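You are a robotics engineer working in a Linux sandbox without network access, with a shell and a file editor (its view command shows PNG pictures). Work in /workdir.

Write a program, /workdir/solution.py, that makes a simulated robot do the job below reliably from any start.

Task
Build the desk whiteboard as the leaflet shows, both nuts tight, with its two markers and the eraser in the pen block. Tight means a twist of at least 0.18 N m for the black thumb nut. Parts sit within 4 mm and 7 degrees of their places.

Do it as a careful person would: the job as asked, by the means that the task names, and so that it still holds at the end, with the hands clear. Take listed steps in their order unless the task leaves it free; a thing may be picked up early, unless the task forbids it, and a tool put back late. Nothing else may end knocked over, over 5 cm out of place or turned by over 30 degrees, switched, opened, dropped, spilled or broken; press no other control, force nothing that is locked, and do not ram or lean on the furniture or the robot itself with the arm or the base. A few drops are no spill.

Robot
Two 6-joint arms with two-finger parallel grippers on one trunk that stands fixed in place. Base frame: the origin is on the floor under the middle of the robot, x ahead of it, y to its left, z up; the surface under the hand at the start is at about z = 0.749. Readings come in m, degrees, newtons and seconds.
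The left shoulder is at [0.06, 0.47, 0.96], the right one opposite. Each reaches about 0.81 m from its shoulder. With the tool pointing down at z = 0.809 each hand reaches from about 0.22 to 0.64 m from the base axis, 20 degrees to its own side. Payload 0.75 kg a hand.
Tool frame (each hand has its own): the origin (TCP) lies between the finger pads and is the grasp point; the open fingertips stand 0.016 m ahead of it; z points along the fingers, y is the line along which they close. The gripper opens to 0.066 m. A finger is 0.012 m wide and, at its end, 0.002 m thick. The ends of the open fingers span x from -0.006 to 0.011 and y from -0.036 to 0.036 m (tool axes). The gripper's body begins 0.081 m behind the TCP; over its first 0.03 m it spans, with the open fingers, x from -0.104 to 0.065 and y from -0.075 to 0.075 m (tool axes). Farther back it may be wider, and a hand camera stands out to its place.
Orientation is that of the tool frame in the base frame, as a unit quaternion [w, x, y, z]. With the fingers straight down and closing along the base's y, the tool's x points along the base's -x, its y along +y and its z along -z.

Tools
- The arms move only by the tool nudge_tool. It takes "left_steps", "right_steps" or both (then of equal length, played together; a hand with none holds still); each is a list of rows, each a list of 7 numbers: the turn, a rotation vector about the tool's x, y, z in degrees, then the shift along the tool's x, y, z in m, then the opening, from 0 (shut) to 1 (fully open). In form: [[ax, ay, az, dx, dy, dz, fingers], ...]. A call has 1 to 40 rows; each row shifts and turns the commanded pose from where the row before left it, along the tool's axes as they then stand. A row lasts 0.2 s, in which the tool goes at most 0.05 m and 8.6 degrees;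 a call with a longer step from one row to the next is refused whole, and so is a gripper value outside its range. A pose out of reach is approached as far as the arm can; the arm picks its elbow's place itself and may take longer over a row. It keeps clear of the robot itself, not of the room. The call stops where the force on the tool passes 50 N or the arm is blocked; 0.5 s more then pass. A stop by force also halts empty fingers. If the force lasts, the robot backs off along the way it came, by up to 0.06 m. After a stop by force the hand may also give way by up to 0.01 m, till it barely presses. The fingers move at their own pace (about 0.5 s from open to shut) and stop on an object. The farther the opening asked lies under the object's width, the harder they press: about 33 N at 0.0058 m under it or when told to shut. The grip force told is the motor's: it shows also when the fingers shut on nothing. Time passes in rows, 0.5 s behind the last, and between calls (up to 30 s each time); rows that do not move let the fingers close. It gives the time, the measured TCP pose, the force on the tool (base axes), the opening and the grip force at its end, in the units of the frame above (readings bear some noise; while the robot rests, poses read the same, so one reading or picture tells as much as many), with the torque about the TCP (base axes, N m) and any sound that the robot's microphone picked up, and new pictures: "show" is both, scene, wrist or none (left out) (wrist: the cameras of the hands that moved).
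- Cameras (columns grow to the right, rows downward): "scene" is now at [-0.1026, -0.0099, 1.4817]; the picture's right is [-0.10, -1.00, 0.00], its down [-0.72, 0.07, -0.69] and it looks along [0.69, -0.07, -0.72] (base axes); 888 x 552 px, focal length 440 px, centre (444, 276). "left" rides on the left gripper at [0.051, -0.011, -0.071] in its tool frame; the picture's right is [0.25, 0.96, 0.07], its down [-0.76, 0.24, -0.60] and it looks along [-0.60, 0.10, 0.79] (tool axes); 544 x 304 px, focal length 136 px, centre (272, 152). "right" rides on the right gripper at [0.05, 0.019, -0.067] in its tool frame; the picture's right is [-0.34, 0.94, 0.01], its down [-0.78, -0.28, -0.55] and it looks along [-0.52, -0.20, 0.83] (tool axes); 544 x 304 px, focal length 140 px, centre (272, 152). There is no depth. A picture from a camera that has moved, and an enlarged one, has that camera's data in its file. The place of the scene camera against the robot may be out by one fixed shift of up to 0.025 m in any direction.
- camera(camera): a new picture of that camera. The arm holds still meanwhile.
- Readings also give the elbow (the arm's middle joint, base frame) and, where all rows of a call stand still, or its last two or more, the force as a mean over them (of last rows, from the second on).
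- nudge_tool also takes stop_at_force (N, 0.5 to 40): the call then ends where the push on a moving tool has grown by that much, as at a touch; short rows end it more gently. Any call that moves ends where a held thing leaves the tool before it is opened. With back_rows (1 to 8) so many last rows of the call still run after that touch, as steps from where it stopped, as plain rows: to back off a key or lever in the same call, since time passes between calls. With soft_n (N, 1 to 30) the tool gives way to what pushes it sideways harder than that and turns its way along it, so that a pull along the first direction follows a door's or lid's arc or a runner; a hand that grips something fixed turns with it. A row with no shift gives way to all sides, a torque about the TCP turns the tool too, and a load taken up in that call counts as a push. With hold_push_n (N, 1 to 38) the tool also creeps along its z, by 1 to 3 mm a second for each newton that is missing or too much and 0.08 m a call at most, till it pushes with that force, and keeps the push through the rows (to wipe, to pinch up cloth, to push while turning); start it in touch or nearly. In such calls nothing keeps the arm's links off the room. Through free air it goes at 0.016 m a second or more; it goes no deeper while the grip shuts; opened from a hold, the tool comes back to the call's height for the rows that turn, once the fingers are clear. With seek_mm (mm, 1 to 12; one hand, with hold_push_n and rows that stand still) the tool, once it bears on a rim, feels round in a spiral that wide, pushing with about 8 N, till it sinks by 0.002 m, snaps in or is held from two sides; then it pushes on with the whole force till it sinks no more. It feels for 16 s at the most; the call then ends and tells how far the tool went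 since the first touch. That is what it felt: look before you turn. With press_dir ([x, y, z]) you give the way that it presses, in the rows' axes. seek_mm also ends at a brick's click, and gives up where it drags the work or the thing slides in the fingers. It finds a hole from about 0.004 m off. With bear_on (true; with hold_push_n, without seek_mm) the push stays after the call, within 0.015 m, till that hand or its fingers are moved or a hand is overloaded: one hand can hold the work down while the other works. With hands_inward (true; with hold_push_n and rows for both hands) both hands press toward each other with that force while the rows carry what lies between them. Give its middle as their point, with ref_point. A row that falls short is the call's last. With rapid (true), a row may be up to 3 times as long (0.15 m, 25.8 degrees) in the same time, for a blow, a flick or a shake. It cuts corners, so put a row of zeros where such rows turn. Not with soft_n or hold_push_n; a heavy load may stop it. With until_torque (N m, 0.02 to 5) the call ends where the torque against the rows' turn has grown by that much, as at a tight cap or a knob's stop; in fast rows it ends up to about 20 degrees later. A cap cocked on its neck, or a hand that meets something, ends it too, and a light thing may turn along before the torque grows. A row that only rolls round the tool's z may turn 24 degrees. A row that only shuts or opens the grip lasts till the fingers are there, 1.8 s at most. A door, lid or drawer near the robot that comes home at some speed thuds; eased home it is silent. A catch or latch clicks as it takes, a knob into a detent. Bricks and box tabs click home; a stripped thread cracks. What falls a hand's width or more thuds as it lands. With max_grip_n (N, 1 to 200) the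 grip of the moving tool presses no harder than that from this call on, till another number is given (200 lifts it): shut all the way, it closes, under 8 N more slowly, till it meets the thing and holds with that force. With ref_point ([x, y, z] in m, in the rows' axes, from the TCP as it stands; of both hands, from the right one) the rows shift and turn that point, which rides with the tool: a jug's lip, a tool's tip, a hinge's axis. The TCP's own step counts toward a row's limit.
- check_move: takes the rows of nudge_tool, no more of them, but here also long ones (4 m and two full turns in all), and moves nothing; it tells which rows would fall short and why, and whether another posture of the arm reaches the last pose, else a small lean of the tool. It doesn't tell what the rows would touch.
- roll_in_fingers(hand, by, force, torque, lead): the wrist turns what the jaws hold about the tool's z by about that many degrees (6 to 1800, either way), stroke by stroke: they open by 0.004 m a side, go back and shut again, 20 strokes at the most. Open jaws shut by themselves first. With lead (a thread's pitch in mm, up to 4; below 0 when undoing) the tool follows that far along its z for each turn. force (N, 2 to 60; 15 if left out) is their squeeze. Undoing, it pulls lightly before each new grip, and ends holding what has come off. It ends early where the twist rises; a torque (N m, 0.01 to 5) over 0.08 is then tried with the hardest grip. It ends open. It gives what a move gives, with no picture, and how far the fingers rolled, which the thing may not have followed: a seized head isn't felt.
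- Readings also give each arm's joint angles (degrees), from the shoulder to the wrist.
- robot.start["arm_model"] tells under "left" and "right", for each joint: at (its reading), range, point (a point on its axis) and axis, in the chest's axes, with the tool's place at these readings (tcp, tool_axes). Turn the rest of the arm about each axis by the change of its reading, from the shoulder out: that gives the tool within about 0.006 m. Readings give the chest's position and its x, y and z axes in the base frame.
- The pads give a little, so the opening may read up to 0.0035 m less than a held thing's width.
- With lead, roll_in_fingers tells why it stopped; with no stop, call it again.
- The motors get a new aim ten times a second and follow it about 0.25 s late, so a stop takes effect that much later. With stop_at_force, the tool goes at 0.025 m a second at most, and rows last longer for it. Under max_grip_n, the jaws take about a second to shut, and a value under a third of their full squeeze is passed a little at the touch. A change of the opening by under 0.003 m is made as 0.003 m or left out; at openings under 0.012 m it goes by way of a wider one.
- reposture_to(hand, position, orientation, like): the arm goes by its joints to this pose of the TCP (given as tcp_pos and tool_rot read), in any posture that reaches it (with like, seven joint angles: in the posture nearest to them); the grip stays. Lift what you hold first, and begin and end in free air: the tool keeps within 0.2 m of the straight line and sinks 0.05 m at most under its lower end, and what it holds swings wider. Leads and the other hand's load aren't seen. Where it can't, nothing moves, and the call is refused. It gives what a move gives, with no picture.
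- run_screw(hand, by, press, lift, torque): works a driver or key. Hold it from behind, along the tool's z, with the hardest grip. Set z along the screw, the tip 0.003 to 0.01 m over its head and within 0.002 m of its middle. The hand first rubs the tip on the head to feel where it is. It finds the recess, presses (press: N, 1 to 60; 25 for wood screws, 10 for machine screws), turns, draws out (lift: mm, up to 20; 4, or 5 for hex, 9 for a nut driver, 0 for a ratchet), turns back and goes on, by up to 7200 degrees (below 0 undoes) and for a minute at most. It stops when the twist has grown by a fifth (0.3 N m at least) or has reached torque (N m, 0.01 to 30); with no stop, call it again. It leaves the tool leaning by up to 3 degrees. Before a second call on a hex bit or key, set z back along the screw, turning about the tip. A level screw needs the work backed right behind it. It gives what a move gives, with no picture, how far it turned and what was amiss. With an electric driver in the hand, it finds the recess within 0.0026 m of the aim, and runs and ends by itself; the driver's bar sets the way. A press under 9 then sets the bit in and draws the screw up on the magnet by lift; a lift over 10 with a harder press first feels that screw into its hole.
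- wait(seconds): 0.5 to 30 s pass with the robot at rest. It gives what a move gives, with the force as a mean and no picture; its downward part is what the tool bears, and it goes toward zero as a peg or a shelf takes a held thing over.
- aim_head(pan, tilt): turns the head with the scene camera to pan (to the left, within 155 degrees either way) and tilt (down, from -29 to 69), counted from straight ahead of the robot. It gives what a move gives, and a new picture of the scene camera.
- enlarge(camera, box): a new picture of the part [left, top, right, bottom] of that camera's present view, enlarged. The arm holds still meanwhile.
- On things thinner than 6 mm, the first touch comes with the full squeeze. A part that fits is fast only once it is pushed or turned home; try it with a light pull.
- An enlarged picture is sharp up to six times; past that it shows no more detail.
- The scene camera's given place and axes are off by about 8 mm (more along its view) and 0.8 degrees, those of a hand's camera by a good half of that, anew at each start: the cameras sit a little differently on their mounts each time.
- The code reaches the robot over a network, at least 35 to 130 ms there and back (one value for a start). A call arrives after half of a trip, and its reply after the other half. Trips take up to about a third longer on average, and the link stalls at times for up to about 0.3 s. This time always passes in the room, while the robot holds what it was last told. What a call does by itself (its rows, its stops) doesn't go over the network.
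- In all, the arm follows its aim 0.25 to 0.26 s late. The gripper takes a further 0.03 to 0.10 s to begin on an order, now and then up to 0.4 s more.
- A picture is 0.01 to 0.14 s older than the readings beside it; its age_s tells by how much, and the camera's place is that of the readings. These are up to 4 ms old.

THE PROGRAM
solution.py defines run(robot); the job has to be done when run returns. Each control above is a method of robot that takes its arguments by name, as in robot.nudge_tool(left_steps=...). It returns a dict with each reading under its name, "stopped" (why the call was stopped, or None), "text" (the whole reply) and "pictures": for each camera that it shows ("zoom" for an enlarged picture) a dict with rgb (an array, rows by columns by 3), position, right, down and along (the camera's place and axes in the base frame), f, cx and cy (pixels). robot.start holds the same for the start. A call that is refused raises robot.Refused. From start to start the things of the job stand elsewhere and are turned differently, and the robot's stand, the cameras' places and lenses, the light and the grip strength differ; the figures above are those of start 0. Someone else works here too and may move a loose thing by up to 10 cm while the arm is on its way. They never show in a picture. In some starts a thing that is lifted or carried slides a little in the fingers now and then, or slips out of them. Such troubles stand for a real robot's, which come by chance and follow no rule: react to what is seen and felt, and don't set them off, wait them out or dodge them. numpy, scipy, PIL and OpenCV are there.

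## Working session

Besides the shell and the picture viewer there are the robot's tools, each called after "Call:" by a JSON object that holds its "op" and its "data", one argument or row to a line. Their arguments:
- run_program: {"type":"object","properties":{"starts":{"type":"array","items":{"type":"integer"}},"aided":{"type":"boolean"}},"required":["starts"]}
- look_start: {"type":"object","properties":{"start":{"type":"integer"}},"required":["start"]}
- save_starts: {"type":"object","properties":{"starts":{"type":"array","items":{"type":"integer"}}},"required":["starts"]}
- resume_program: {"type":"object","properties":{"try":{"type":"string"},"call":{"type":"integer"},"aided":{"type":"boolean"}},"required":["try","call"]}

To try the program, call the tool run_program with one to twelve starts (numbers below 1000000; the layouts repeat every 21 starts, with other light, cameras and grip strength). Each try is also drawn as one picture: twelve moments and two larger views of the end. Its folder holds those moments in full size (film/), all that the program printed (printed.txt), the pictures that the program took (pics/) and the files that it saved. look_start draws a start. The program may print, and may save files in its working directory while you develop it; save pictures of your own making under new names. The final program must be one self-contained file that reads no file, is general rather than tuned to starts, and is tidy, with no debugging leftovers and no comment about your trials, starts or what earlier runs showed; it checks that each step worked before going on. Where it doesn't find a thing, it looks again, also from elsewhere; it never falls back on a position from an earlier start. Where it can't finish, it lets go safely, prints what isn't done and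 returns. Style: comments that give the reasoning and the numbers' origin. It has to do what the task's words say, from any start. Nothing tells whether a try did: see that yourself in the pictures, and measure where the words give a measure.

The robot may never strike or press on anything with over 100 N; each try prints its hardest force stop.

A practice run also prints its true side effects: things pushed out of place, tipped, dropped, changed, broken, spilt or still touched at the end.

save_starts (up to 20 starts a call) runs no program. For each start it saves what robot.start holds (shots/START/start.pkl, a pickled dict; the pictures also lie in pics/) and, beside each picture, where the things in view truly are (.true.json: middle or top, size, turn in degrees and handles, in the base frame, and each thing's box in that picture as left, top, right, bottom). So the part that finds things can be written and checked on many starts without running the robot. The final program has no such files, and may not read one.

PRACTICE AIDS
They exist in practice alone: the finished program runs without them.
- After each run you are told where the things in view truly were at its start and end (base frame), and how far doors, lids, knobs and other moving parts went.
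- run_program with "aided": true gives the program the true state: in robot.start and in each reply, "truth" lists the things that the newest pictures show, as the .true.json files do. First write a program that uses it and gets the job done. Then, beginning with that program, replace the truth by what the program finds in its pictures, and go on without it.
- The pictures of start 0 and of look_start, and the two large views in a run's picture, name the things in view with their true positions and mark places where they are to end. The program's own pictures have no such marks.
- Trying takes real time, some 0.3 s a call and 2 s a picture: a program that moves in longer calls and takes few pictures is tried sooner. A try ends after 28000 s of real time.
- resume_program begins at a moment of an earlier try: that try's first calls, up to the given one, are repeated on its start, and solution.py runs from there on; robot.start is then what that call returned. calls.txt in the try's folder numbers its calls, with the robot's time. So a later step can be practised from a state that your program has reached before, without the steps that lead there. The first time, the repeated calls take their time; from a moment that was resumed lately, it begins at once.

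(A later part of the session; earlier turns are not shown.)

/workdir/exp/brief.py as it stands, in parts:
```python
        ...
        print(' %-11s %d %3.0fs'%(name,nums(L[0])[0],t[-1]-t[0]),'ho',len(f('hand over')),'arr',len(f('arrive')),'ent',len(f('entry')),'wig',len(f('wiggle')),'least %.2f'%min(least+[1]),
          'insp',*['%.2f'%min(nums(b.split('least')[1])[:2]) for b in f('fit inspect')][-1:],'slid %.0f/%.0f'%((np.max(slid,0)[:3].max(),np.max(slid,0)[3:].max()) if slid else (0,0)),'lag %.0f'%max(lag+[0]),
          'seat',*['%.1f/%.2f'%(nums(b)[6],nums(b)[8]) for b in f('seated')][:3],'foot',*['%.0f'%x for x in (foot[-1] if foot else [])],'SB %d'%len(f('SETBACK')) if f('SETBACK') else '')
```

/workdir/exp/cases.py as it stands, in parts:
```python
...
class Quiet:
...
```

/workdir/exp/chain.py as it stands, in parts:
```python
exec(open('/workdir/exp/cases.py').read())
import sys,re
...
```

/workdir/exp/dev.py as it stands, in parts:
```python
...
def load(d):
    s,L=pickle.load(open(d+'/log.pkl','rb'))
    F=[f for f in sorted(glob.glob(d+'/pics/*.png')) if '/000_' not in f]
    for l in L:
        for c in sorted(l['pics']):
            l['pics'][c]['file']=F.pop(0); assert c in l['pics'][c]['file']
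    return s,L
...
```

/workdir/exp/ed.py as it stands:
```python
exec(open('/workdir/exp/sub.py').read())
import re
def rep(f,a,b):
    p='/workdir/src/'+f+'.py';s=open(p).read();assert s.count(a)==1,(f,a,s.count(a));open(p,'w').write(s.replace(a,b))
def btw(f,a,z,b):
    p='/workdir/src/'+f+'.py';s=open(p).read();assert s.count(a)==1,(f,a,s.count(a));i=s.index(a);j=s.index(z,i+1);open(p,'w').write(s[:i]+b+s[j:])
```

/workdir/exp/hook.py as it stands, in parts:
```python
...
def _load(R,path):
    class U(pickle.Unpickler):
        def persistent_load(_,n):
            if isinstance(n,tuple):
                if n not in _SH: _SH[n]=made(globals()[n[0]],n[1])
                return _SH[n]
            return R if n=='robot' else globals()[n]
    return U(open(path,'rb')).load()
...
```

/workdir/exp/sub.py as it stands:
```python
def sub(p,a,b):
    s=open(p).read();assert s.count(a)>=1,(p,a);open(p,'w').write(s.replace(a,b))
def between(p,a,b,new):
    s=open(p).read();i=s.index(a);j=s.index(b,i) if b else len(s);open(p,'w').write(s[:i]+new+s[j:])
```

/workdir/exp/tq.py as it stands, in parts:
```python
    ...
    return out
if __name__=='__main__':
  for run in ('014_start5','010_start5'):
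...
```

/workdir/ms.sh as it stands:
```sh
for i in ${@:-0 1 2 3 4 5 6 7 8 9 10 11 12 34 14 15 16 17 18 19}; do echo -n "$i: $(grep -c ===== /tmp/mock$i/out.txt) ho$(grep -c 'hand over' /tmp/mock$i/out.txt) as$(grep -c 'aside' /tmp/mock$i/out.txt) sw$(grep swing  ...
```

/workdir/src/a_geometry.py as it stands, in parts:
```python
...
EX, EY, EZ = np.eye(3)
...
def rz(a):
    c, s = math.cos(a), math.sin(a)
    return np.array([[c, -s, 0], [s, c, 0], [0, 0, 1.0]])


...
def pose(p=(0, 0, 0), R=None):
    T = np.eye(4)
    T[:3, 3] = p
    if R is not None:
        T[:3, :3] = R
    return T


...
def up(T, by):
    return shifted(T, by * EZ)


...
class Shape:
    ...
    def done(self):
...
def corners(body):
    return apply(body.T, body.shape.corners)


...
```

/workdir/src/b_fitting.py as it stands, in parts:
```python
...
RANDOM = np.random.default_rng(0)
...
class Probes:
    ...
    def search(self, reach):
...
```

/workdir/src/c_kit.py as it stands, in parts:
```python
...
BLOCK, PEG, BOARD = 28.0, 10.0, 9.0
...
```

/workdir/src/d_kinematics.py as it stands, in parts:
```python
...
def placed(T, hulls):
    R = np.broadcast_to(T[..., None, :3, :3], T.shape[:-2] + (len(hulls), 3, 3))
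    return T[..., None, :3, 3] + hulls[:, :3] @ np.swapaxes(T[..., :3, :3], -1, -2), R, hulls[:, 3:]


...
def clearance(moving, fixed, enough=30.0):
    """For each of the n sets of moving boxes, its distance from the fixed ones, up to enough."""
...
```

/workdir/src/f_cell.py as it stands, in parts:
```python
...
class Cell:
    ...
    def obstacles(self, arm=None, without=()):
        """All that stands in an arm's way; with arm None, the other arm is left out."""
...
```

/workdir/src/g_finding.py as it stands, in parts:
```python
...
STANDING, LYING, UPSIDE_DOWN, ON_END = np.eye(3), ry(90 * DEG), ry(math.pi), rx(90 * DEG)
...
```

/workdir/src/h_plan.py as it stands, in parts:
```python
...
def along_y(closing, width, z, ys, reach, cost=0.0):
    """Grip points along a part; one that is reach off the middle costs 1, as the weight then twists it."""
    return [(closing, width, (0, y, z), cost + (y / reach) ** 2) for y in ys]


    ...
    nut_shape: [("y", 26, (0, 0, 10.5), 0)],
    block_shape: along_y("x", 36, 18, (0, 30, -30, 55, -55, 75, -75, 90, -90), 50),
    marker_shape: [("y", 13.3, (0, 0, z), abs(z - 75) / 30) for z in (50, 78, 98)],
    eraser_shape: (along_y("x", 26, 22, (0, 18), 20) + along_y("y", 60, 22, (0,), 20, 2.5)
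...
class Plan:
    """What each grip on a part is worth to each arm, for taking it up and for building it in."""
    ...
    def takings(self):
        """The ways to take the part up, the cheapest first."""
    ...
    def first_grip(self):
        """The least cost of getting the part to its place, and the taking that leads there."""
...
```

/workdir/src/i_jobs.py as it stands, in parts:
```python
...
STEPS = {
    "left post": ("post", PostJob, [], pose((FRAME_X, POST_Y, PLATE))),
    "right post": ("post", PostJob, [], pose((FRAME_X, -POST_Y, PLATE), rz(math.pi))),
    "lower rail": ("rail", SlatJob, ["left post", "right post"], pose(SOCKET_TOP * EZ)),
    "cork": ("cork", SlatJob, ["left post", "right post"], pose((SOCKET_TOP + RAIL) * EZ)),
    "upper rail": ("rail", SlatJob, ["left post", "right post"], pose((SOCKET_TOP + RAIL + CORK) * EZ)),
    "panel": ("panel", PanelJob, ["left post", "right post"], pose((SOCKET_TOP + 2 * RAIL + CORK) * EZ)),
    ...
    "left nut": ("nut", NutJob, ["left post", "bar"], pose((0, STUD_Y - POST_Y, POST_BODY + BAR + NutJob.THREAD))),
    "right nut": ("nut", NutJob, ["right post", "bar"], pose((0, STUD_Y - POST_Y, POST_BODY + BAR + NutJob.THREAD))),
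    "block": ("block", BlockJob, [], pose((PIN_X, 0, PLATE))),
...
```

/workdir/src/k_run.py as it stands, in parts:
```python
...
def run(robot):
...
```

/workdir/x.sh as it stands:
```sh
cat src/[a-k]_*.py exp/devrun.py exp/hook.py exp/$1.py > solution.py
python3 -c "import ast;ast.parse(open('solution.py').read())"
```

```bash
cd /workdir && cat exp/devrun.py | cut -c1-200; cat exp/full.py; ls exp; ls runs/034_start102 | head -30
```

```text
import pickle,time,os,json,sys,traceback,glob
np.set_printoptions(precision=2,suppress=True,linewidth=200)
def draw(fit,pic,k=1,gamma=0.7):
    im=np.clip(255*(pic.rgb[...,::-1]/255.)**gamma,0,255).astype(np.uint8);im=cv2.resize(im,None,fx=k,fy=k,interpolation=cv2.INTER_CUBIC)
    for p in (fit.probes if fit else []):
        if p.picture is pic:
            for uv,a in zip(p.uv,p.agreement()):
                cv2.circle(im,tuple(int(x) for x in np.rint(((uv+.5)*k-.5)*8)),8,(0,255,0) if a>.5 else (0,200,255) if a>.2 else (0,0,255),-1,cv2.LINE_AA,3)
    return im
def tw(A,B): return twist_between(A,B)*[1,1,1,1/DEG,1/DEG,1/DEG]
class Logged:
    def __init__(s,robot):
        s._r=robot;s.start=robot.start;s.Refused=robot.Refused;s.log=[];s.tag='';s.extra={};s.out=open('out.txt','w');s.t=0;s.truth=[];s.t0=time.time();s.base=0;s.cell=None
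        os.makedirs('fit',exist_ok=True)
    def say(s,*a):
        print('[%d t%.0f w%.0f c%.0f]'%(s.base+len(s.log),s.t,time.time()-s.t0,time.process_time()),*a,file=s.out);s.out.flush()
    def fitlog(s,tag,fit,pics,text='',big=False):
        if fit: s.say('  fit',tag,'sup %.2f %d'%fit.support(),text)
        if big: return cv2.imwrite('fit/%04d_%s.jpg'%(s.base+len(s.log),tag),draw(fit,pics[0]))
        ims=[draw(fit,p) for p in pics];ims=[cv2.resize(i,(700,int(700*i.shape[0]/i.shape[1])),interpolation=cv2.INTER_AREA if i.shape[1]>700 else cv2.INTER_CUBIC) for i in ims]
        G=np.zeros((436*((len(ims)+1)//2),1400 if len(ims)>1 else 700,3),np.uint8)
        for k,i in enumerate(ims): G[k//2*436:k//2*436+min(436,i.shape[0]),k%2*700:k%2*700+700]=i[:436]
        cv2.imwrite('fit/%04d_%s.jpg'%(s.base+len(s.log),tag.replace(' ','_')),G,[cv2.IMWRITE_JPEG_QUALITY,85])
    def __getattr__(s,name):
        f=getattr(s._r,name)
        def call(**k):
            t0=time.time();r=f(**k);s.t=r.get('t',s.t);s.last=r
            s.log.append(dict(n=s.base+len(s.log)+1,name=name,tag=s.tag,args=k,extra=dict(s.extra),r={a:b for a,b in r.items() if a!='pictures'},dt=time.time()-t0,pics={c:{a:b for a,b in p.items() if 
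            if r.get('truth'): s.truth=r['truth']
            odd=[l for l in r['text'].split('\n') if l and not l.startswith(('t:','left_','right_','chest','head pan','left joints','right joints','taken')) and 'of its own' not in l]
            if odd: s.say('  !!',name,odd)
            return r
        return call
    def save(s): pickle.dump(({a:({c:{x:y for x,y in p.items() if x!='rgb'} for c,p in b.items()} if a=='pictures' else b) for a,b in s.start.items()},s.log),open('log.pkl','wb'))
    def checkpoint(s,cell,tag):
        class P(pickle.Pickler):
            def persistent_id(_,o):
                if o is s: return 'robot'
                n=getattr(o,'__name__',None) if callable(o) else None
                if isinstance(n,str) and globals().get(n) is o and getattr(o,'__module__',None)==Body.__module__: return n
        P(open('state_%s_%d.pkl'%(tag.replace(' ','_'),s.base+len(s.log)),'wb')).dump(cell);s.save()
    def restore(s,path):
        class U(pickle.Unpickler):
            def persistent_load(_,n): return s if n=='robot' else globals()[n]
        s.base=int(path.split('_')[-1][:-4]);return U(open(path,'rb')).load()
KIND={'grooved post':'post','cross rail':'rail','cork strip':'cork','white panel':'panel','top bar':'bar','yellow sign':'sign','pen block':'block','slim blue marker':'marker','slim red marker':'marker
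def true_pose(t):
    return pose([t['centre'][0]*1e3,t['centre'][1]*1e3,t['foot_top_z'][0]*1e3],rz((t['yaw']+(-90 if 'post' in t['name'] else 90))*DEG))
def cheat(cell,T):
    f=[t for t in T if 'foot' in t['name']][0];sc=[t for t in T if 'framing' in t['name']][0]['size'][0]/.76
    E=cell.eye.T;cell.rescale(sc);cell.board.T=true_pose(f);cell.eye.T=E
    for t in T:
        if t['name'] in KIND and t['tilt']<2:
            k=KIND[t['name']];p=Part(t['name'].replace('slim ','') if k=='marker' else k,globals()[k+'_shape'],sc,cell.board);p.T=true_pose(t);p.found=True;cell.parts.append(p)
MERITS=[];real_run=globals().get('run')
def run(robot):
    R=Logged(robot);g=globals();g['print']=lambda *a,**k:(__builtins__['print'] if isinstance(__builtins__,dict) else __builtins__.print)(*a,**{'file':R.out,**k})
    try: main(R)
    except Exception as e: R.say('CRASH',repr(e),' < '.join('%s:%d'%(f.name,f.lineno) for f in traceback.extract_tb(e.__traceback__)[::-1]))
    R.say('END');R.save()
def resume(R,pattern,only=None):
    b=R.restore(glob.glob('/workdir/runs/'+pattern)[0])
    if not b.done: b.persist(b.clear_the_back)
    for name in [n for n in STEPS if n not in b.done][:only]:
        R.say('=====',name);b.persist(lambda:b.step(name));R.checkpoint(b,name)
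def main(R): real_run(R)
an.py
base.py
brief.py
cal.pkl
cal1.py
cal2.py
cal3.py
cal4.py
cal5.py
cal6.py
calls.py
cases.py
chain.py
col.py
det1.py
det2.py
det3.py
dev.py
devrun.py
dim.json
e1.py
e10.py
e11.py
e12.py
e13.py
e2.py
e3.py
e4.py
e5.py
e6.py
e7.py
e8.py
e9.py
ed.py
feas.py
ff.py
fitdim.py
full.py
hand.py
hook.py
ideal.py
kitp.py
lag.py
lag2.py
lag3.py
lag4.py
lag5.py
mock.py
mockx.py
opt1.py
opt2.py
p1.py
playback.py
refit.py
replay.json
replay.py
seat.py
sub.py
times.py
tone.py
tone2.py
tq.py
calls.txt
case
film
film.png
fit
log.pkl
out.txt
pics
printed.txt
solution.py
state_bar_787.pkl
state_cal_110.pkl
state_cork_497.pkl
state_left_nut_1028.pkl
state_left_post_215.pkl
state_lower_rail_407.pkl
state_panel_690.pkl
state_right_nut_1265.pkl
state_right_post_302.pkl
state_sign_867.pkl
state_upper_rail_596.pkl
```

```bash
cd /workdir && sed -n '1,75p' src/g_finding.py | cut -c1-200; cat exp/cases.py | head -30
```

```text
# ----------------------------------------------------------------------------
# Finding things. Every way in which a part can lie on the desk is tried at
# every spot of its colour; the edges in the picture then pick among these.
# ----------------------------------------------------------------------------
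# Ranges of log(red / green), log(blue / green) and log(green), less those of the framing board in the
# same picture, which takes out the light and the camera's cast. They reach 3.5 standard deviations each way.
COLOURS = {"post": (0.03, 0.23, -0.32, 0.12, -3, 0.5), "rail": (0, 0.14, 0.03, 0.2, -1.4, -0.25),
           "cork": (0.2, 0.6, -0.8, -0.07, -1.6, 0), "panel": (0.015, 0.16, -0.09, 0.12, -0.6, 0.8),
           "bar": (0.02, 0.15, 0, 0.13, -0.8, 0.4), "sign": (0.05, 0.52, -4, -0.52, -1.2, 0.7),
           "block": (-3, -0.4, -0.22, 0.45, -1.4, 0.45), "eraser": (-3, -0.35, -1.5, 0, -1.2, 0.5),
           "nut": (-0.02, 0.17, -0.04, 0.22, -3, -0.62), "blue marker": (-1.2, 0.3, 0.5, 2, -1.8, -0.3),
           "red marker": (0.65, 2.5, -1.6, 0.9, -2.2, -0.6)}
STANDING, LYING, UPSIDE_DOWN, ON_END = np.eye(3), ry(90 * DEG), ry(math.pi), rx(90 * DEG)
# The faces that a part may rest on, each with the turn (degrees) after which it looks the same again.
RESTS = {post_shape: [(STANDING, 90), (LYING, 360)], rail_shape: [(STANDING, 180)],
         cork_shape: [(STANDING, 180), (LYING, 180)], panel_shape: [(STANDING, 180), (LYING, 180)],
         bar_shape: [(STANDING, 180), (LYING, 180)], sign_shape: [(STANDING, 180), (LYING, 360)],
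         nut_shape: [(STANDING, 1), (LYING, 360)], block_shape: [(STANDING, 180), (LYING, 360)],
         marker_shape: [(STANDING, 1), (LYING, 360)], eraser_shape: [(STANDING, 180), (LYING, 360), (ON_END, 360)]}
# Turns that hardly change a part's outline: a close look at groove, holes, pegs, collar or felt tells them apart.
LOOKALIKES = {post_shape: [rz(k * 90 * DEG) for k in (1, 2, 3)], rail_shape: [LYING], sign_shape: [UPSIDE_DOWN],
              nut_shape: [UPSIDE_DOWN], block_shape: [rz(math.pi), UPSIDE_DOWN, rx(math.pi)],
              eraser_shape: [LYING, UPSIDE_DOWN, LYING.T]}
DESK = (-300, 170, -480, 480)      # where parts may lie (x0, x1, y0, y1): 10 cm round the board, or to the desk's edge


def plain_post_shape(shape):
    """A post without its groove, whose many lines would fit any long edge."""
    shape.box(0, 0, 0, POST_BODY, 18, 18)
    shape.rod(0, 0, POST_BODY, POST_LENGTH, 3, rings=())


def tones(rgb):
    red, green, blue = np.moveaxis(np.log(rgb + 8), -1, 0)
    return np.stack([red - green, blue - green, green], -1)


def hull_corners(T, hull):
    return apply(T, hull[:3] + hull[3:] * np.array(list(itertools.product(SIDES, repeat=3))))


def core(part):
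    """The box of a part that has its colour: its body, or a marker's cap."""
    return part.shape.hulls[int(part.recipe is marker_shape)]


def turn_per_mm(hull):
    """The turns about a box's axes that move its corners by 1 mm."""
    return np.minimum(1 / np.hypot(hull[[4, 5, 3]], hull[[5, 3, 4]]), 0.06)


class Clues:
    """The colours and edges in a picture, outside of the things that are known already."""

    BINS = 12
    SIDES = unit(np.array([v for v in itertools.product((-3, -1, 1, 3), repeat=3) if np.abs(v).sum() < 6]))

    def __init__(self, cell, picture, known):
        self.picture, eye = picture, picture.camera.T[:3, 3]
        spots = cell.spot(*np.mgrid[-210:100:15, -370:380:15, 1:2].reshape(3, -1))
        spots = spots[picture.shows(spots) & unhidden(eye, spots, known)]
        if len(spots) > 25:
            picture.camera.cast = np.median(tones(picture.sample(picture.project(spots)[0])), axis=0)
        self.tones = tones(cv2.blur(picture.smooth, (3, 3))) - picture.camera.cast
        self.covered = np.pad(np.zeros(picture.size[::-1] - 2, np.uint8), 1, constant_values=2)
        for body in known:
            for hull in body.shape.hulls[body in (cell.board, cell.foot):]:      # parts may lie on their plates
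                uv, depth = picture.project(hull_corners(body.T, grown(hull, 0.7)))
                if depth.min() > 10:
                    cv2.fillConvexPoly(self.covered, cv2.convexHull(np.rint(uv).astype(np.int32)), 1 + (body is not cell.board))
        self.distances = None

    def edge_distances(self):
exec(open('/workdir/exp/dev.py').read());exec(open('/workdir/exp/devrun.py').read());exec(open('/workdir/exp/hook.py').read())
class Quiet:
    tag='';verbose=False
    def say(s,*a):
        if s.verbose: print(*a)
    def fitlog(s,tag,fit,pics,text='',big=0):
        s.fit=fit
        if s.verbose: print(tag,'%.2f %d'%fit.support(),text)
_F={}
def case(path):
    path=glob.glob('/workdir/runs/'+path)[0] if path[0]!='/' else path
    d=path.split('/case/')[0]
    if d not in _F:
        F=sorted(glob.glob(d+'/pics/*.png'),key=lambda f:(int(os.path.basename(f).split('_')[0]),f))
        _F[d]=F[len(F)-sum(len(l['pics']) for l in pickle.load(open(d+'/log.pkl','rb'))[1]):]
    cell,args,pics=_load(Quiet(),path)
    pics=[Picture(dict(p,rgb=cv2.imread(_F[d][p['k']])[...,::-1]),c) for c,p in pics]
    cell.still_pictures=lambda v:pics
    return cell,args,pics
def showfit(cell,pics,cols=2,w=750,things=None):
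    fit=Fit(pics,things or cell.things(),cell.occluders(),{},tries=1,spacing=7)
    from plot import grid
    grid([cv2.resize(i,(w,int(w*i.shape[0]/i.shape[1])),interpolation=cv2.INTER_AREA) for i in [draw(fit,p,2) for p in pics]],cols,'/workdir/v/p.png')
```

```bash
cd /workdir && cat > exp/fallen.py <<'E'
exec(open('/workdir/exp/cases.py').read())
def state(run,tag):
    q=Quiet()
    class U(pickle.Unpickler):
        def persistent_load(_,n): return q if n=='robot' else globals()[n]
    return U(open(glob.glob('/workdir/runs/%s/state_%s_*.pkl'%(run,tag.replace(' ','_')))[0],'rb')).load()
FACES={'up':STANDING,'side':LYING,'side2':LYING.T,'down':UPSIDE_DOWN,'end':ON_END,'end2':ON_END.T}
USE={'post':'side side2 end end2','rail':'up side','cork':'side','panel':'side','bar':'up side down','sign':'side down','nut':'up side down','block':'up side side2 down','eraser':'up side down end','blue marker':'side'}
def drop(cell,part,R,near=6):
    while 1:
        xyz=RANDOM.uniform((-210,-330,0),(30,330,0))*cell.scale-EZ*(part.shape.corners@R[2]).min()
        Rr=rz(RANDOM.uniform(-3.2,3.2))@R;xyz[:2]-=(Rr@part.shape.middle)[:2]
        T=cell.board.T@pose(xyz,Rr)
        if clearance(placed(up(T,3),part.shape.hulls),cell.obstacles(without=[part]))[0]>1: part.T=T;return
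if __name__=='__main__':
  names=list(STEPS);N=int(sys.argv[2])
  for name in sys.argv[3].split(',') if len(sys.argv)>3 else ['right post','upper rail','cork','bar','sign','right nut','block','eraser','blue marker']:
    b=state(sys.argv[1],names[names.index(name)-1]);cell=b.cell
    kind,Kind,mates,place=STEPS[name];mates=[b.done[m].part for m in mates] or [cell.foot]
    part=[p for p in cell.parts if p.name==kind and p.parent is cell.board][0];part.found=True
    plan=Plan(cell,Kind(cell,part,mates,place))
    for f in USE[kind].split():
        out=[];t0=time.time()
        for _ in range(N):
            drop(cell,part,FACES[f]);t=plan.takings();c=plan.first_grip()[0]
            out.append('%.0f/%.0f'%(t[0].cost if t else np.inf,c))
        print(name,f,' '.join(out),'%.1fs'%((time.time()-t0)/N),flush=True)
E
cat > /tmp/p.py <<'E'
exec(open('/workdir/exp/ed.py').read())
rep('h_plan','''    block_shape: along_y("x", 36, 18, (0, 30, -30, 55, -55, 75, -75, 90, -90), 50),
''','''    block_shape: (along_y("x", 36, 18, (0, 30, -30, 55, -55, 75, -75, 90, -90), 50)
                  + along_y("z", BLOCK, BLOCK / 2, (0, 36, 73), 50, 1)),      # between its holes
''')
E
python3 /tmp/p.py; cat exp/dev.py | head -5; export OMP_NUM_THREADS=1; (timeout 550 python3 exp/fallen.py 033_start93 8 'right post,upper rail,cork,bar' > /tmp/f1.txt 2>&1 & timeout 550 python3 exp/fallen.py 033_start93 8 'sign,right nut,block,eraser,blue marker' >/tmp/f2.txt 2>&1; wait); cat /tmp/f1.txt /tmp/f2.txt
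```

```text
import sys,glob,json,pickle,time,os
sys.path.insert(0,'/workdir/src');sys.path.insert(0,'/workdir/exp')
from plot import panel,grid
for _f in sorted(glob.glob('/workdir/src/[a-k]_*.py')): exec(compile(open(_f).read(),_f,'exec'))
np.set_printoptions(precision=2,suppress=True,linewidth=200)
Traceback (most recent call last):
  File "/workdir/exp/fallen.py", line 18, in <module>
    b=state(sys.argv[1],names[names.index(name)-1]);cell=b.cell
  File "/workdir/exp/fallen.py", line 6, in state
    return U(open(glob.glob('/workdir/runs/%s/state_%s_*.pkl'%(run,tag.replace(' ','_')))[0],'rb')).load()
           ~~~~~~~~~~~~~~~~~~~~~~~~~~~~~~~~~~~~~~~~~~~~~~~~~~~~~~~~~~~~~~~~~~~~~~~~~~~~~~~~~~~~~~~~~~~~~^^
  File "/workdir/exp/fallen.py", line 5, in persistent_load
    def persistent_load(_,n): return q if n=='robot' else globals()[n]
                                                          ~~~~~~~~~^^^
KeyError: ('board_shape', 0.9897352451659452)
Traceback (most recent call last):
  File "/workdir/exp/fallen.py", line 18, in <module>
    b=state(sys.argv[1],names[names.index(name)-1]);cell=b.cell
  File "/workdir/exp/fallen.py", line 6, in state
    return U(open(glob.glob('/workdir/runs/%s/state_%s_*.pkl'%(run,tag.replace(' ','_')))[0],'rb')).load()
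           ~~~~~~~~~~~~~~~~~~~~~~~~~~~~~~~~~~~~~~~~~~~~~~~~~~~~~~~~~~~~~~~~~~~~~~~~~~~~~~~~~~~~~~~~~~~~~^^
  File "/workdir/exp/fallen.py", line 5, in persistent_load
    def persistent_load(_,n): return q if n=='robot' else globals()[n]
                                                          ~~~~~~~~~^^^
KeyError: ('board_shape', 0.9897352451659452)
```

```bash
cd /workdir; grep -n '_load' -A8 exp/hook.py | cut -c1-220 | head -40; grep -n 'between its holes' src/h_plan.py
```

```text
16:def _load(R,path):
17-    class U(pickle.Unpickler):
18:        def persistent_load(_,n):
19-            if isinstance(n,tuple):
20-                if n not in _SH: _SH[n]=made(globals()[n[0]],n[1])
21-                return _SH[n]
22-            return R if n=='robot' else globals()[n]
23-    return U(open(path,'rb')).load()
24-def _cp(s,b,tag): _dump(s,b,'state_%s_%d.pkl'%(tag.replace(' ','_'),s.base+len(s.log)));s.save()
25:def _rs(s,path): s.base=int(path.split('_')[-1][:-4]);return _load(s,path)
26-Logged.checkpoint=_cp;Logged.restore=_rs
27-_survey0=Cell.survey;_still0=Cell.still_pictures;_ARGS=[None]
28-def _survey1(self,priors,views,mishap=None):
29-    _ARGS[0]=(priors,mishap)
30-    try: return _survey0(self,priors,views,mishap)
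31-    finally: _ARGS[0]=None
32-def _still1(self,views):
33-    pics=_still0(self,views);R=self.robot
50:                  + along_y("z", BLOCK, BLOCK / 2, (0, 36, 73), 50, 1)),      # between its holes
```

```bash
cd /workdir && python3 - <<'E'
s=open('exp/fallen.py').read()
a=s.index('    q=Quiet()');b=s.index('FACES=')
s=s[:a]+"    return _load(Quiet(),glob.glob('/workdir/runs/%s/state_%s_*.pkl'%(run,tag.replace(' ','_')))[0])\n"+s[b:]
open('exp/fallen.py','w').write(s)
E
export OMP_NUM_THREADS=1; (timeout 400 python3 exp/fallen.py 033_start93 8 'right post,upper rail,cork,bar' > /tmp/f1.txt 2>&1 & timeout 400 python3 exp/fallen.py 033_start93 8 'sign,right nut,block,eraser,blue marker' >/tmp/f2.txt 2>&1; wait); cat /tmp/f1.txt /tmp/f2.txt
```

```text
right post side 2/9 2/17 2/15 11/25 3/16 3/16 2/15 6/20 2.8s
right post side2 inf/inf 4/6 3/17 2/4 inf/inf 5/7 2/4 2/4 0.7s
right post end 11/15 2/4 2/5 2/5 2/4 12/18 3/5 3/17 0.7s
right post end2 2/16 3/16 3/16 2/15 2/15 inf/inf 2/16 2/16 3.0s
upper rail up 4/13 3/13 4/13 2/13 11/19 2/13 3/13 3/13 1.7s
upper rail side 3/5 3/8 2/5 3/6 3/6 4/7 14/23 2/5 0.5s
cork side 8/16 8/14 7/13 7/13 7/13 inf/inf 7/13 7/13 1.3s
bar up 4/14 4/15 4/14 5/15 4/15 6/15 4/14 4/15 1.4s
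bar side 3/12 4/12 3/12 2/11 3/12 3/11 3/12 4/13 0.9s
bar down 4/13 4/12 4/12 4/13 6/15 4/13 4/13 4/13 0.7s
sign side 4/14 4/14 5/14 4/14 4/14 4/14 10/20 14/24 1.1s
sign down 2/10 1/11 1/11 1/11 1/10 1/11 2/11 1/10 0.9s
right nut up 1/3 1/3 1/3 1/3 1/3 1/3 1/3 1/7 0.2s
right nut side 3/inf 1/2 1/inf 3/4 1/2 2/8 2/3 1/2 0.3s
right nut down 5/inf 5/inf 5/inf 5/inf 5/inf 5/inf 5/inf 5/inf 0.8s
block up 1/11 1/11 1/12 1/12 1/11 1/11 1/11 1/11 0.3s
block side 2/12 2/14 2/12 2/12 2/12 4/15 2/12 2/12 0.2s
block side2 2/13 2/12 2/13 2/13 2/12 2/12 2/13 2/12 0.3s
block down 1/12 2/13 2/12 1/12 1/12 1/12 2/12 1/12 0.3s
eraser up 1/inf 1/inf 1/10 1/10 1/10 1/10 1/9 1/10 2.8s
eraser side 2/inf 2/inf 1/15 1/15 1/16 2/14 1/15 2/16 2.9s
eraser down 2/inf 1/inf 1/14 1/inf 3/inf 3/17 2/14 1/inf 7.0s
eraser end 1/inf 1/15 1/inf 1/inf 1/inf 1/inf 1/inf 1/inf 9.1s
blue marker side 3/4 7/15 3/5 3/4 3/5 3/4 3/4 3/11 1.1s
```

```bash
cd /workdir && cat exp/mock.py | cut -c1-250; echo ------; cat exp/mockx.py | cut -c1-250; echo -----; cat det.sh; free -m
```

```text
# kinematic stand-in: python3 exp/mock.py START  (runs solution.py with blind fits)
import sys,os,pickle,glob
n=int(sys.argv[1]);os.makedirs('/tmp/mock%d'%n,exist_ok=True);os.chdir('/tmp/mock%d'%n)
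exec(compile(open('/workdir/solution.py').read(),'/workdir/solution.py','exec'))
MOCK=True
S=pickle.load(open('/workdir/shots/%d/start.pkl'%n,'rb'))
s0,L0=pickle.load(open('/workdir/data/col/%d/log.pkl'%(42+n%21),'rb'));TR=[]
for r in [s0]+[l['r'] for l in L0]:
    for t in r.get('truth',[]):
        if 'size' in t and not any(t['name']==u['name'] and t['centre']==u['centre'] for u in TR): TR.append(t)
S['truth']=TR
class Mock:
    class Refused(Exception): pass
    def __init__(s):
        s.start=S;s.A={k:Arm(s,k) for k in ('left','right')};s.q={k:a.aim for k,a in s.A.items()};s.g={k:.066 for k in s.A};s.t=0;s.r=dict(s.q)
    def rep(s,**k):
        r=dict(stopped=None,text='',t=s.t,truth=TR,pictures={});r.update(k)
        for h,a in s.A.items():
            T=forward(a.nominal,s.r[h]);x,y,z,w=Rotation.from_matrix(T[:3,:3]).as_quat()
            r.update({h+'_tcp_pos':T[:3,3]/1e3,h+'_tool_rot':[w,x,y,z],h+'_joint angles':a.to_readings(s.r[h]),h+'_finger_gap':s.g[h],h+'_ft_force':[0,0,0],h+'_ft_torque':[0,0,0]})
        return r
    def to(s,h,q): s.q[h]=q;g=burden(q);m=q+SAG*g;B=STICK+RUB*abs(g);s.r[h]=np.clip(s.r[h],m-B,m+B)
    def nudge_tool(s,**k):
        for h,a in s.A.items():
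            for r in k.get(h+'_steps',[]):
                assert norm(r[:3])<8.6 and norm(r[3:6])<.05 and 0<=r[6]<=1,r
                s.to(h,backward(a.nominal,forward(a.nominal,s.q[h])@pose(np.array(r[3:6])*1e3,rotation(np.array(r[:3])*DEG)),np.sign(s.q[h][4])));s.t+=.2
                s.g[h]=max(r[6]*.066,WIDTH.get(h,0)/1e3)
        s.t+=.6;return s.rep()
    def reposture_to(s,hand,position,orientation,like): s.to(hand,s.A[hand].from_readings(like));s.t+=1.5;return s.rep()
    def aim_head(s,**k): return s.rep(pictures=S['pictures'])
    def wait(s,seconds): s.t+=seconds;return s.rep()
    def camera(s,camera): return dict(text='',pictures={camera:S['pictures'][camera]})
    def enlarge(s,camera,box):
        p=dict(S['pictures'][camera]);z=p['rgb'].shape[1]/(box[2]-box[0]);p.update(f=p['f']*z,cx=(p['cx']-box[0])*z,cy=(p['cy']-box[1])*z);return dict(text='',pictures={'zoom':p})
WIDTH={}
def _search(self,reach): self.offsets=np.zeros((len(self.uv),5));self.trust=np.full((len(self.uv),5),.75)
Probes.search=_search;colour_share=lambda *a:1
Logged.fitlog=lambda s,tag,fit,pics,text='':s.say('  fit',tag,fit and fit.support(),text)
Logged.checkpoint=lambda *a:None
if os.path.exists('/workdir/exp/mockx.py'): exec(open('/workdir/exp/mockx.py').read())
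run(Mock())
------
# perception stand-ins for the kinematic mock
def first_look(cell):
    cheat(cell,TR);cell.board.found=True
    have=[p.name for p in cell.parts]
    for t in TR:
        if t['name'] in KIND and t['tilt']>=2:
            k=KIND[t['name']];p=Part(k,globals()[k+'_shape'],cell.scale,cell.board);p.T=true_pose(t)@pose(R=ry(t['tilt']*DEG) if t['tilt']>15 else np.eye(3));p.T=shifted(p.T,np.array(t['centre'])*1e3-p.middle);p.found=True;cell.parts.append(p)
            for nm,L,fo,sw in pickle.load(open('/workdir/data/scene%d.pkl'%(n%21),'rb')):
                if nm==k and fo and norm(L[:3,3]-p.local[:3,3])<40 and abs(math.acos(min(1,L[2,2]))/DEG-t['tilt'])<6: m=p.middle;p.local=L;p.T=shifted(p.T,m-p.middle)
    if os.environ.get('DUMP'): _dump(cell.robot,cell,'/workdir/data/cell%d.pkl'%(n%21));os._exit(0)
look_again=lambda c:None
follow_foot=lambda c,p=None:None
panorama=lambda c:None
look_over=lambda c,p:None
def inspect(cell,part): look_at(cell,corners(part),part)
Logged.fitlog=lambda s,tag,fit,pics,text='',big=0:0
Cell.tour=lambda c,a:None
Calibration.solve=lambda s:None
Calibration.doubt=lambda s,a:spread(.5,.1)
def _survey(self,priors,views,mishap=None):
    self.read_arms()
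    class F:
        least_support=lambda *a:.7;support=lambda *a:(.7,100)
    return F()
Cell.survey=_survey
_rep=Mock.rep
def rep(s,**k):
    r=_rep(s,**k)
    for h in s.A: r[h+'_ft_torque']=[0,0,.4*(s.g[h]<.027)]
    return r
Mock.rep=rep
_bs=best_swing
def best_swing(cell,nut,width):
    r=_bs(cell,nut,width);WIDTH[r[0].name]=26*cell.scale;return r
evident=lambda *a:True
-----
export OMP_NUM_THREADS=1; (python3 exp/det1.py $(seq 42 51) > /tmp/a.txt 2>&1 & python3 exp/det1.py $(seq 52 61) > /tmp/b.txt 2>&1; wait); cat /tmp/a.txt /tmp/b.txt
               total        used        free      shared  buff/cache   available
Mem:            3984         327        3602          13         308        3657
Swap:              0           0           0
```

```bash
cd /workdir && sh x.sh full && export OMP_NUM_THREADS=1 && cat > /tmp/rss.py <<'E'
import subprocess,resource,sys
subprocess.run(sys.argv[1:],stdout=subprocess.DEVNULL);print(sys.argv[2:],resource.getrusage(resource.RUSAGE_CHILDREN).ru_maxrss//1024,'MB')
E
(python3 /tmp/rss.py python3 exp/mock.py 3 & python3 /tmp/rss.py python3 exp/det1.py 60; wait); sh ms.sh 3
```

```text
['exp/det1.py', '60'] 363 MB
['exp/mock.py', '3'] 123 MB
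3: 14 ho6 as1 sw 80/15 72/30 c44] | 
```

```bash
cd /workdir && grep -n 'search nut' runs/034_start102/out.txt | head -8 | cut -c1-150; grep -h 'fit inspect' runs/03[1-4]_*/out.txt | python3 -c "
import sys,re,collections
D=collections.defaultdict(list)
for l in sys.stdin:
    m=re.search(r'inspect (.*?) sup (\S+) (\d+) \[(.*?)\] least (\S+) hand (\S+)',l)
    if m: D[m[1]].append((max(map(int,m[4].split(','))),round(min(float(m[5]),float(m[6])),2)))
for k,v in D.items(): print(k,len(v),sorted(v)[:12])
"; grep -n 'def merit' -A12 src/b_fitting.py
```

```text
14:[14 t11 w29 c13]   search nut m 8.2 s 0.74 True lean [ 105. -158.    6.] up [0.28 0.   0.96]
15:[14 t11 w30 c14]   search nut m 0.4 s 0.50 False  [ 33. 145.  29.] up [ 0.1  -0.99 -0.  ]
16:[14 t11 w32 c16]   search nut m 1.0 s 0.51 False lean [-295.  -14.    1.] up [-0.29 -0.24  0.93]
40:[88 t129 w154 c27]   search nut m 2.0 s 0.50 False lean [  22. -346.   14.] up [-0.09  0.98  0.17]
42:[95 t142 w167 c28]   search nut m 0.4 s 0.56 False lean [ 24. 241.  21.] up [ 0.8  -0.58  0.17]
44:[102 t158 w182 c29]   search nut m 0.3 s 0.47 False lean [  51. -353.   13.] up [-0.08  0.71  0.7 ]
47:[109 t167 w192 c30]   search nut m 2.5 s 0.67 True lean [-175.  356.   23.] up [ 0.97  0.07 -0.23]
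51:[118 t178 w203 c31]   search nut m 10.4 s 0.66 True lean [ 105. -158.    6.] up [0.29 0.03 0.96]
nut 39 [(1, 0.39), (1, 0.42), (1, 0.44), (2, 0.18), (2, 0.49), (3, 0.2), (3, 0.52), (3, 0.54), (11, 0.51), (11, 0.53), (13, 0.59), (14, 0.53)]
post 19 [(46, 0.3), (77, 0.43), (77, 0.67), (85, 0.42), (94, 0.48), (95, 0.7), (96, 0.5), (96, 0.5), (111, 0.68), (113, 0.74), (115, 0.56), (119, 0.48)]
rail 14 [(31, 0.54), (31, 0.54), (33, 0.59), (36, 0.62), (38, 0.62), (42, 0.6), (42, 0.63), (42, 0.67), (42, 0.67), (44, 0.64), (46, 0.6), (47, 0.66)]
cork 7 [(24, 0.7), (28, 0.73), (31, 0.65), (36, 0.66), (38, 0.73), (40, 0.74), (41, 0.69)]
panel 6 [(32, 0.68), (34, 0.68), (34, 0.7), (36, 0.7), (37, 0.64), (38, 0.69)]
bar 6 [(70, 0.7), (77, 0.79), (78, 0.8), (88, 0.83), (93, 0.74), (94, 0.8)]
sign 15 [(-33, 0.25), (-30, 0.28), (-13, 0.2), (24, 0.3), (36, 0.53), (41, 0.64), (43, 0.63), (46, 0.69), (49, 0.8), (52, 0.73), (52, 0.82), (59, 0.72)]
block 42 [(-47, 0.2), (-22, 0.29), (89, 0.67), (126, 0.85), (134, 0.78), (134, 0.78), (134, 0.85), (137, 0.84), (137, 0.84), (139, 0.74), (139, 0.74), (140, 0.75)]
eraser 3 [(48, 0.65), (58, 0.71), (64, 0.76)]
blue marker 3 [(26, 0.62), (36, 0.82), (39, 0.7)]
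red marker 5 [(28, 0.5), (31, 0.68), (32, 0.57), (33, 0.57), (34, 0.66)]
237:    def merit(self, body=None, chance=0.35):
238-        """How many more of the edge pieces lie on an edge than would by chance."""
239-        return float(sum((p.agreement() - chance) @ (p.weight / p.crowding())
240-                         for p in self.probes if body in (None, p.body)))
241-
242-    def covariance(self, node):
243-        k = 6 * self.free.index(node)
244-        return self.cov[k:k + 6, k:k + 6]
```

```bash
cd /workdir && grep -n 'def fitted' -A24 src/g_finding.py | cut -c1-260; grep -n 'picture = cell.snap(arm.camera, around(targets' -A8 src/g_finding.py | cut -c1-200
```

```text
409:    def fitted(guesses):
410-        fit = best_pose(part, guesses, pictures, others, lambda p: lying_doubt(p, 2) + depth_doubt(p, cell.eye, 5), 8)[1]
411-        cell.robot.fitlog("inspect " + part.name, fit, pictures, "%s least %.3f hand %.3f %s" % ([int(m[0]) for m in MERITS[-1]], fit.least_support(part), fit.support(part, arm.camera)[0], tw(before, part.T)))  #DEV
412-        return min(fit.least_support(part), fit.support(part, arm.camera)[0])
413-
414-    before, leaning = part.T, part.sways
415-    support = fitted(lookalikes(part, before))
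416-    if leaning or support < 0.55:
417-        guesses, area = [part.T], area_about(cell, part, 40)
418-        for picture in pictures[:2]:
419-            if search(cell, part, picture, area):
420-                guesses += lookalikes(part, part.T)
421-        support = fitted(guesses)
422-    if support < 0.44:
423-        part.T = before
424-        part.mirages.append(part.middle)
425-        part.lose()
426-        raise Setback(f"the {part.name} is not where it was seen")
427-    part.found, part.haunts = True, []
428-
429-
430-def seek(cell, part, views):
431-    """Look for a part with the hands' cameras, first where the scene camera can't see."""
432-    spots = cell.spot(*np.mgrid[DESK[0] + 50:DESK[1] - 30:20, DESK[2] + 40:DESK[3] - 30:20, 8:9].reshape(3, -1))
433-    spots = spots[clearance(placed(poses(spots, np.tile(STANDING, (len(spots), 1, 1))), np.zeros((1, 6))),
447:        picture = cell.snap(arm.camera, around(targets, np.ptp(part.shape.corners, axis=0).max() / 2), 3)
448-        if search(cell, part, picture, DESK):
449-            break
450-        worth[picture.shows(spots, 25) & unhidden(arm.camera.T[:3, 3], spots, cell.occluders())] *= 0.01
451-    for arm in cell.arms:
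452-        cell.park(arm)
```

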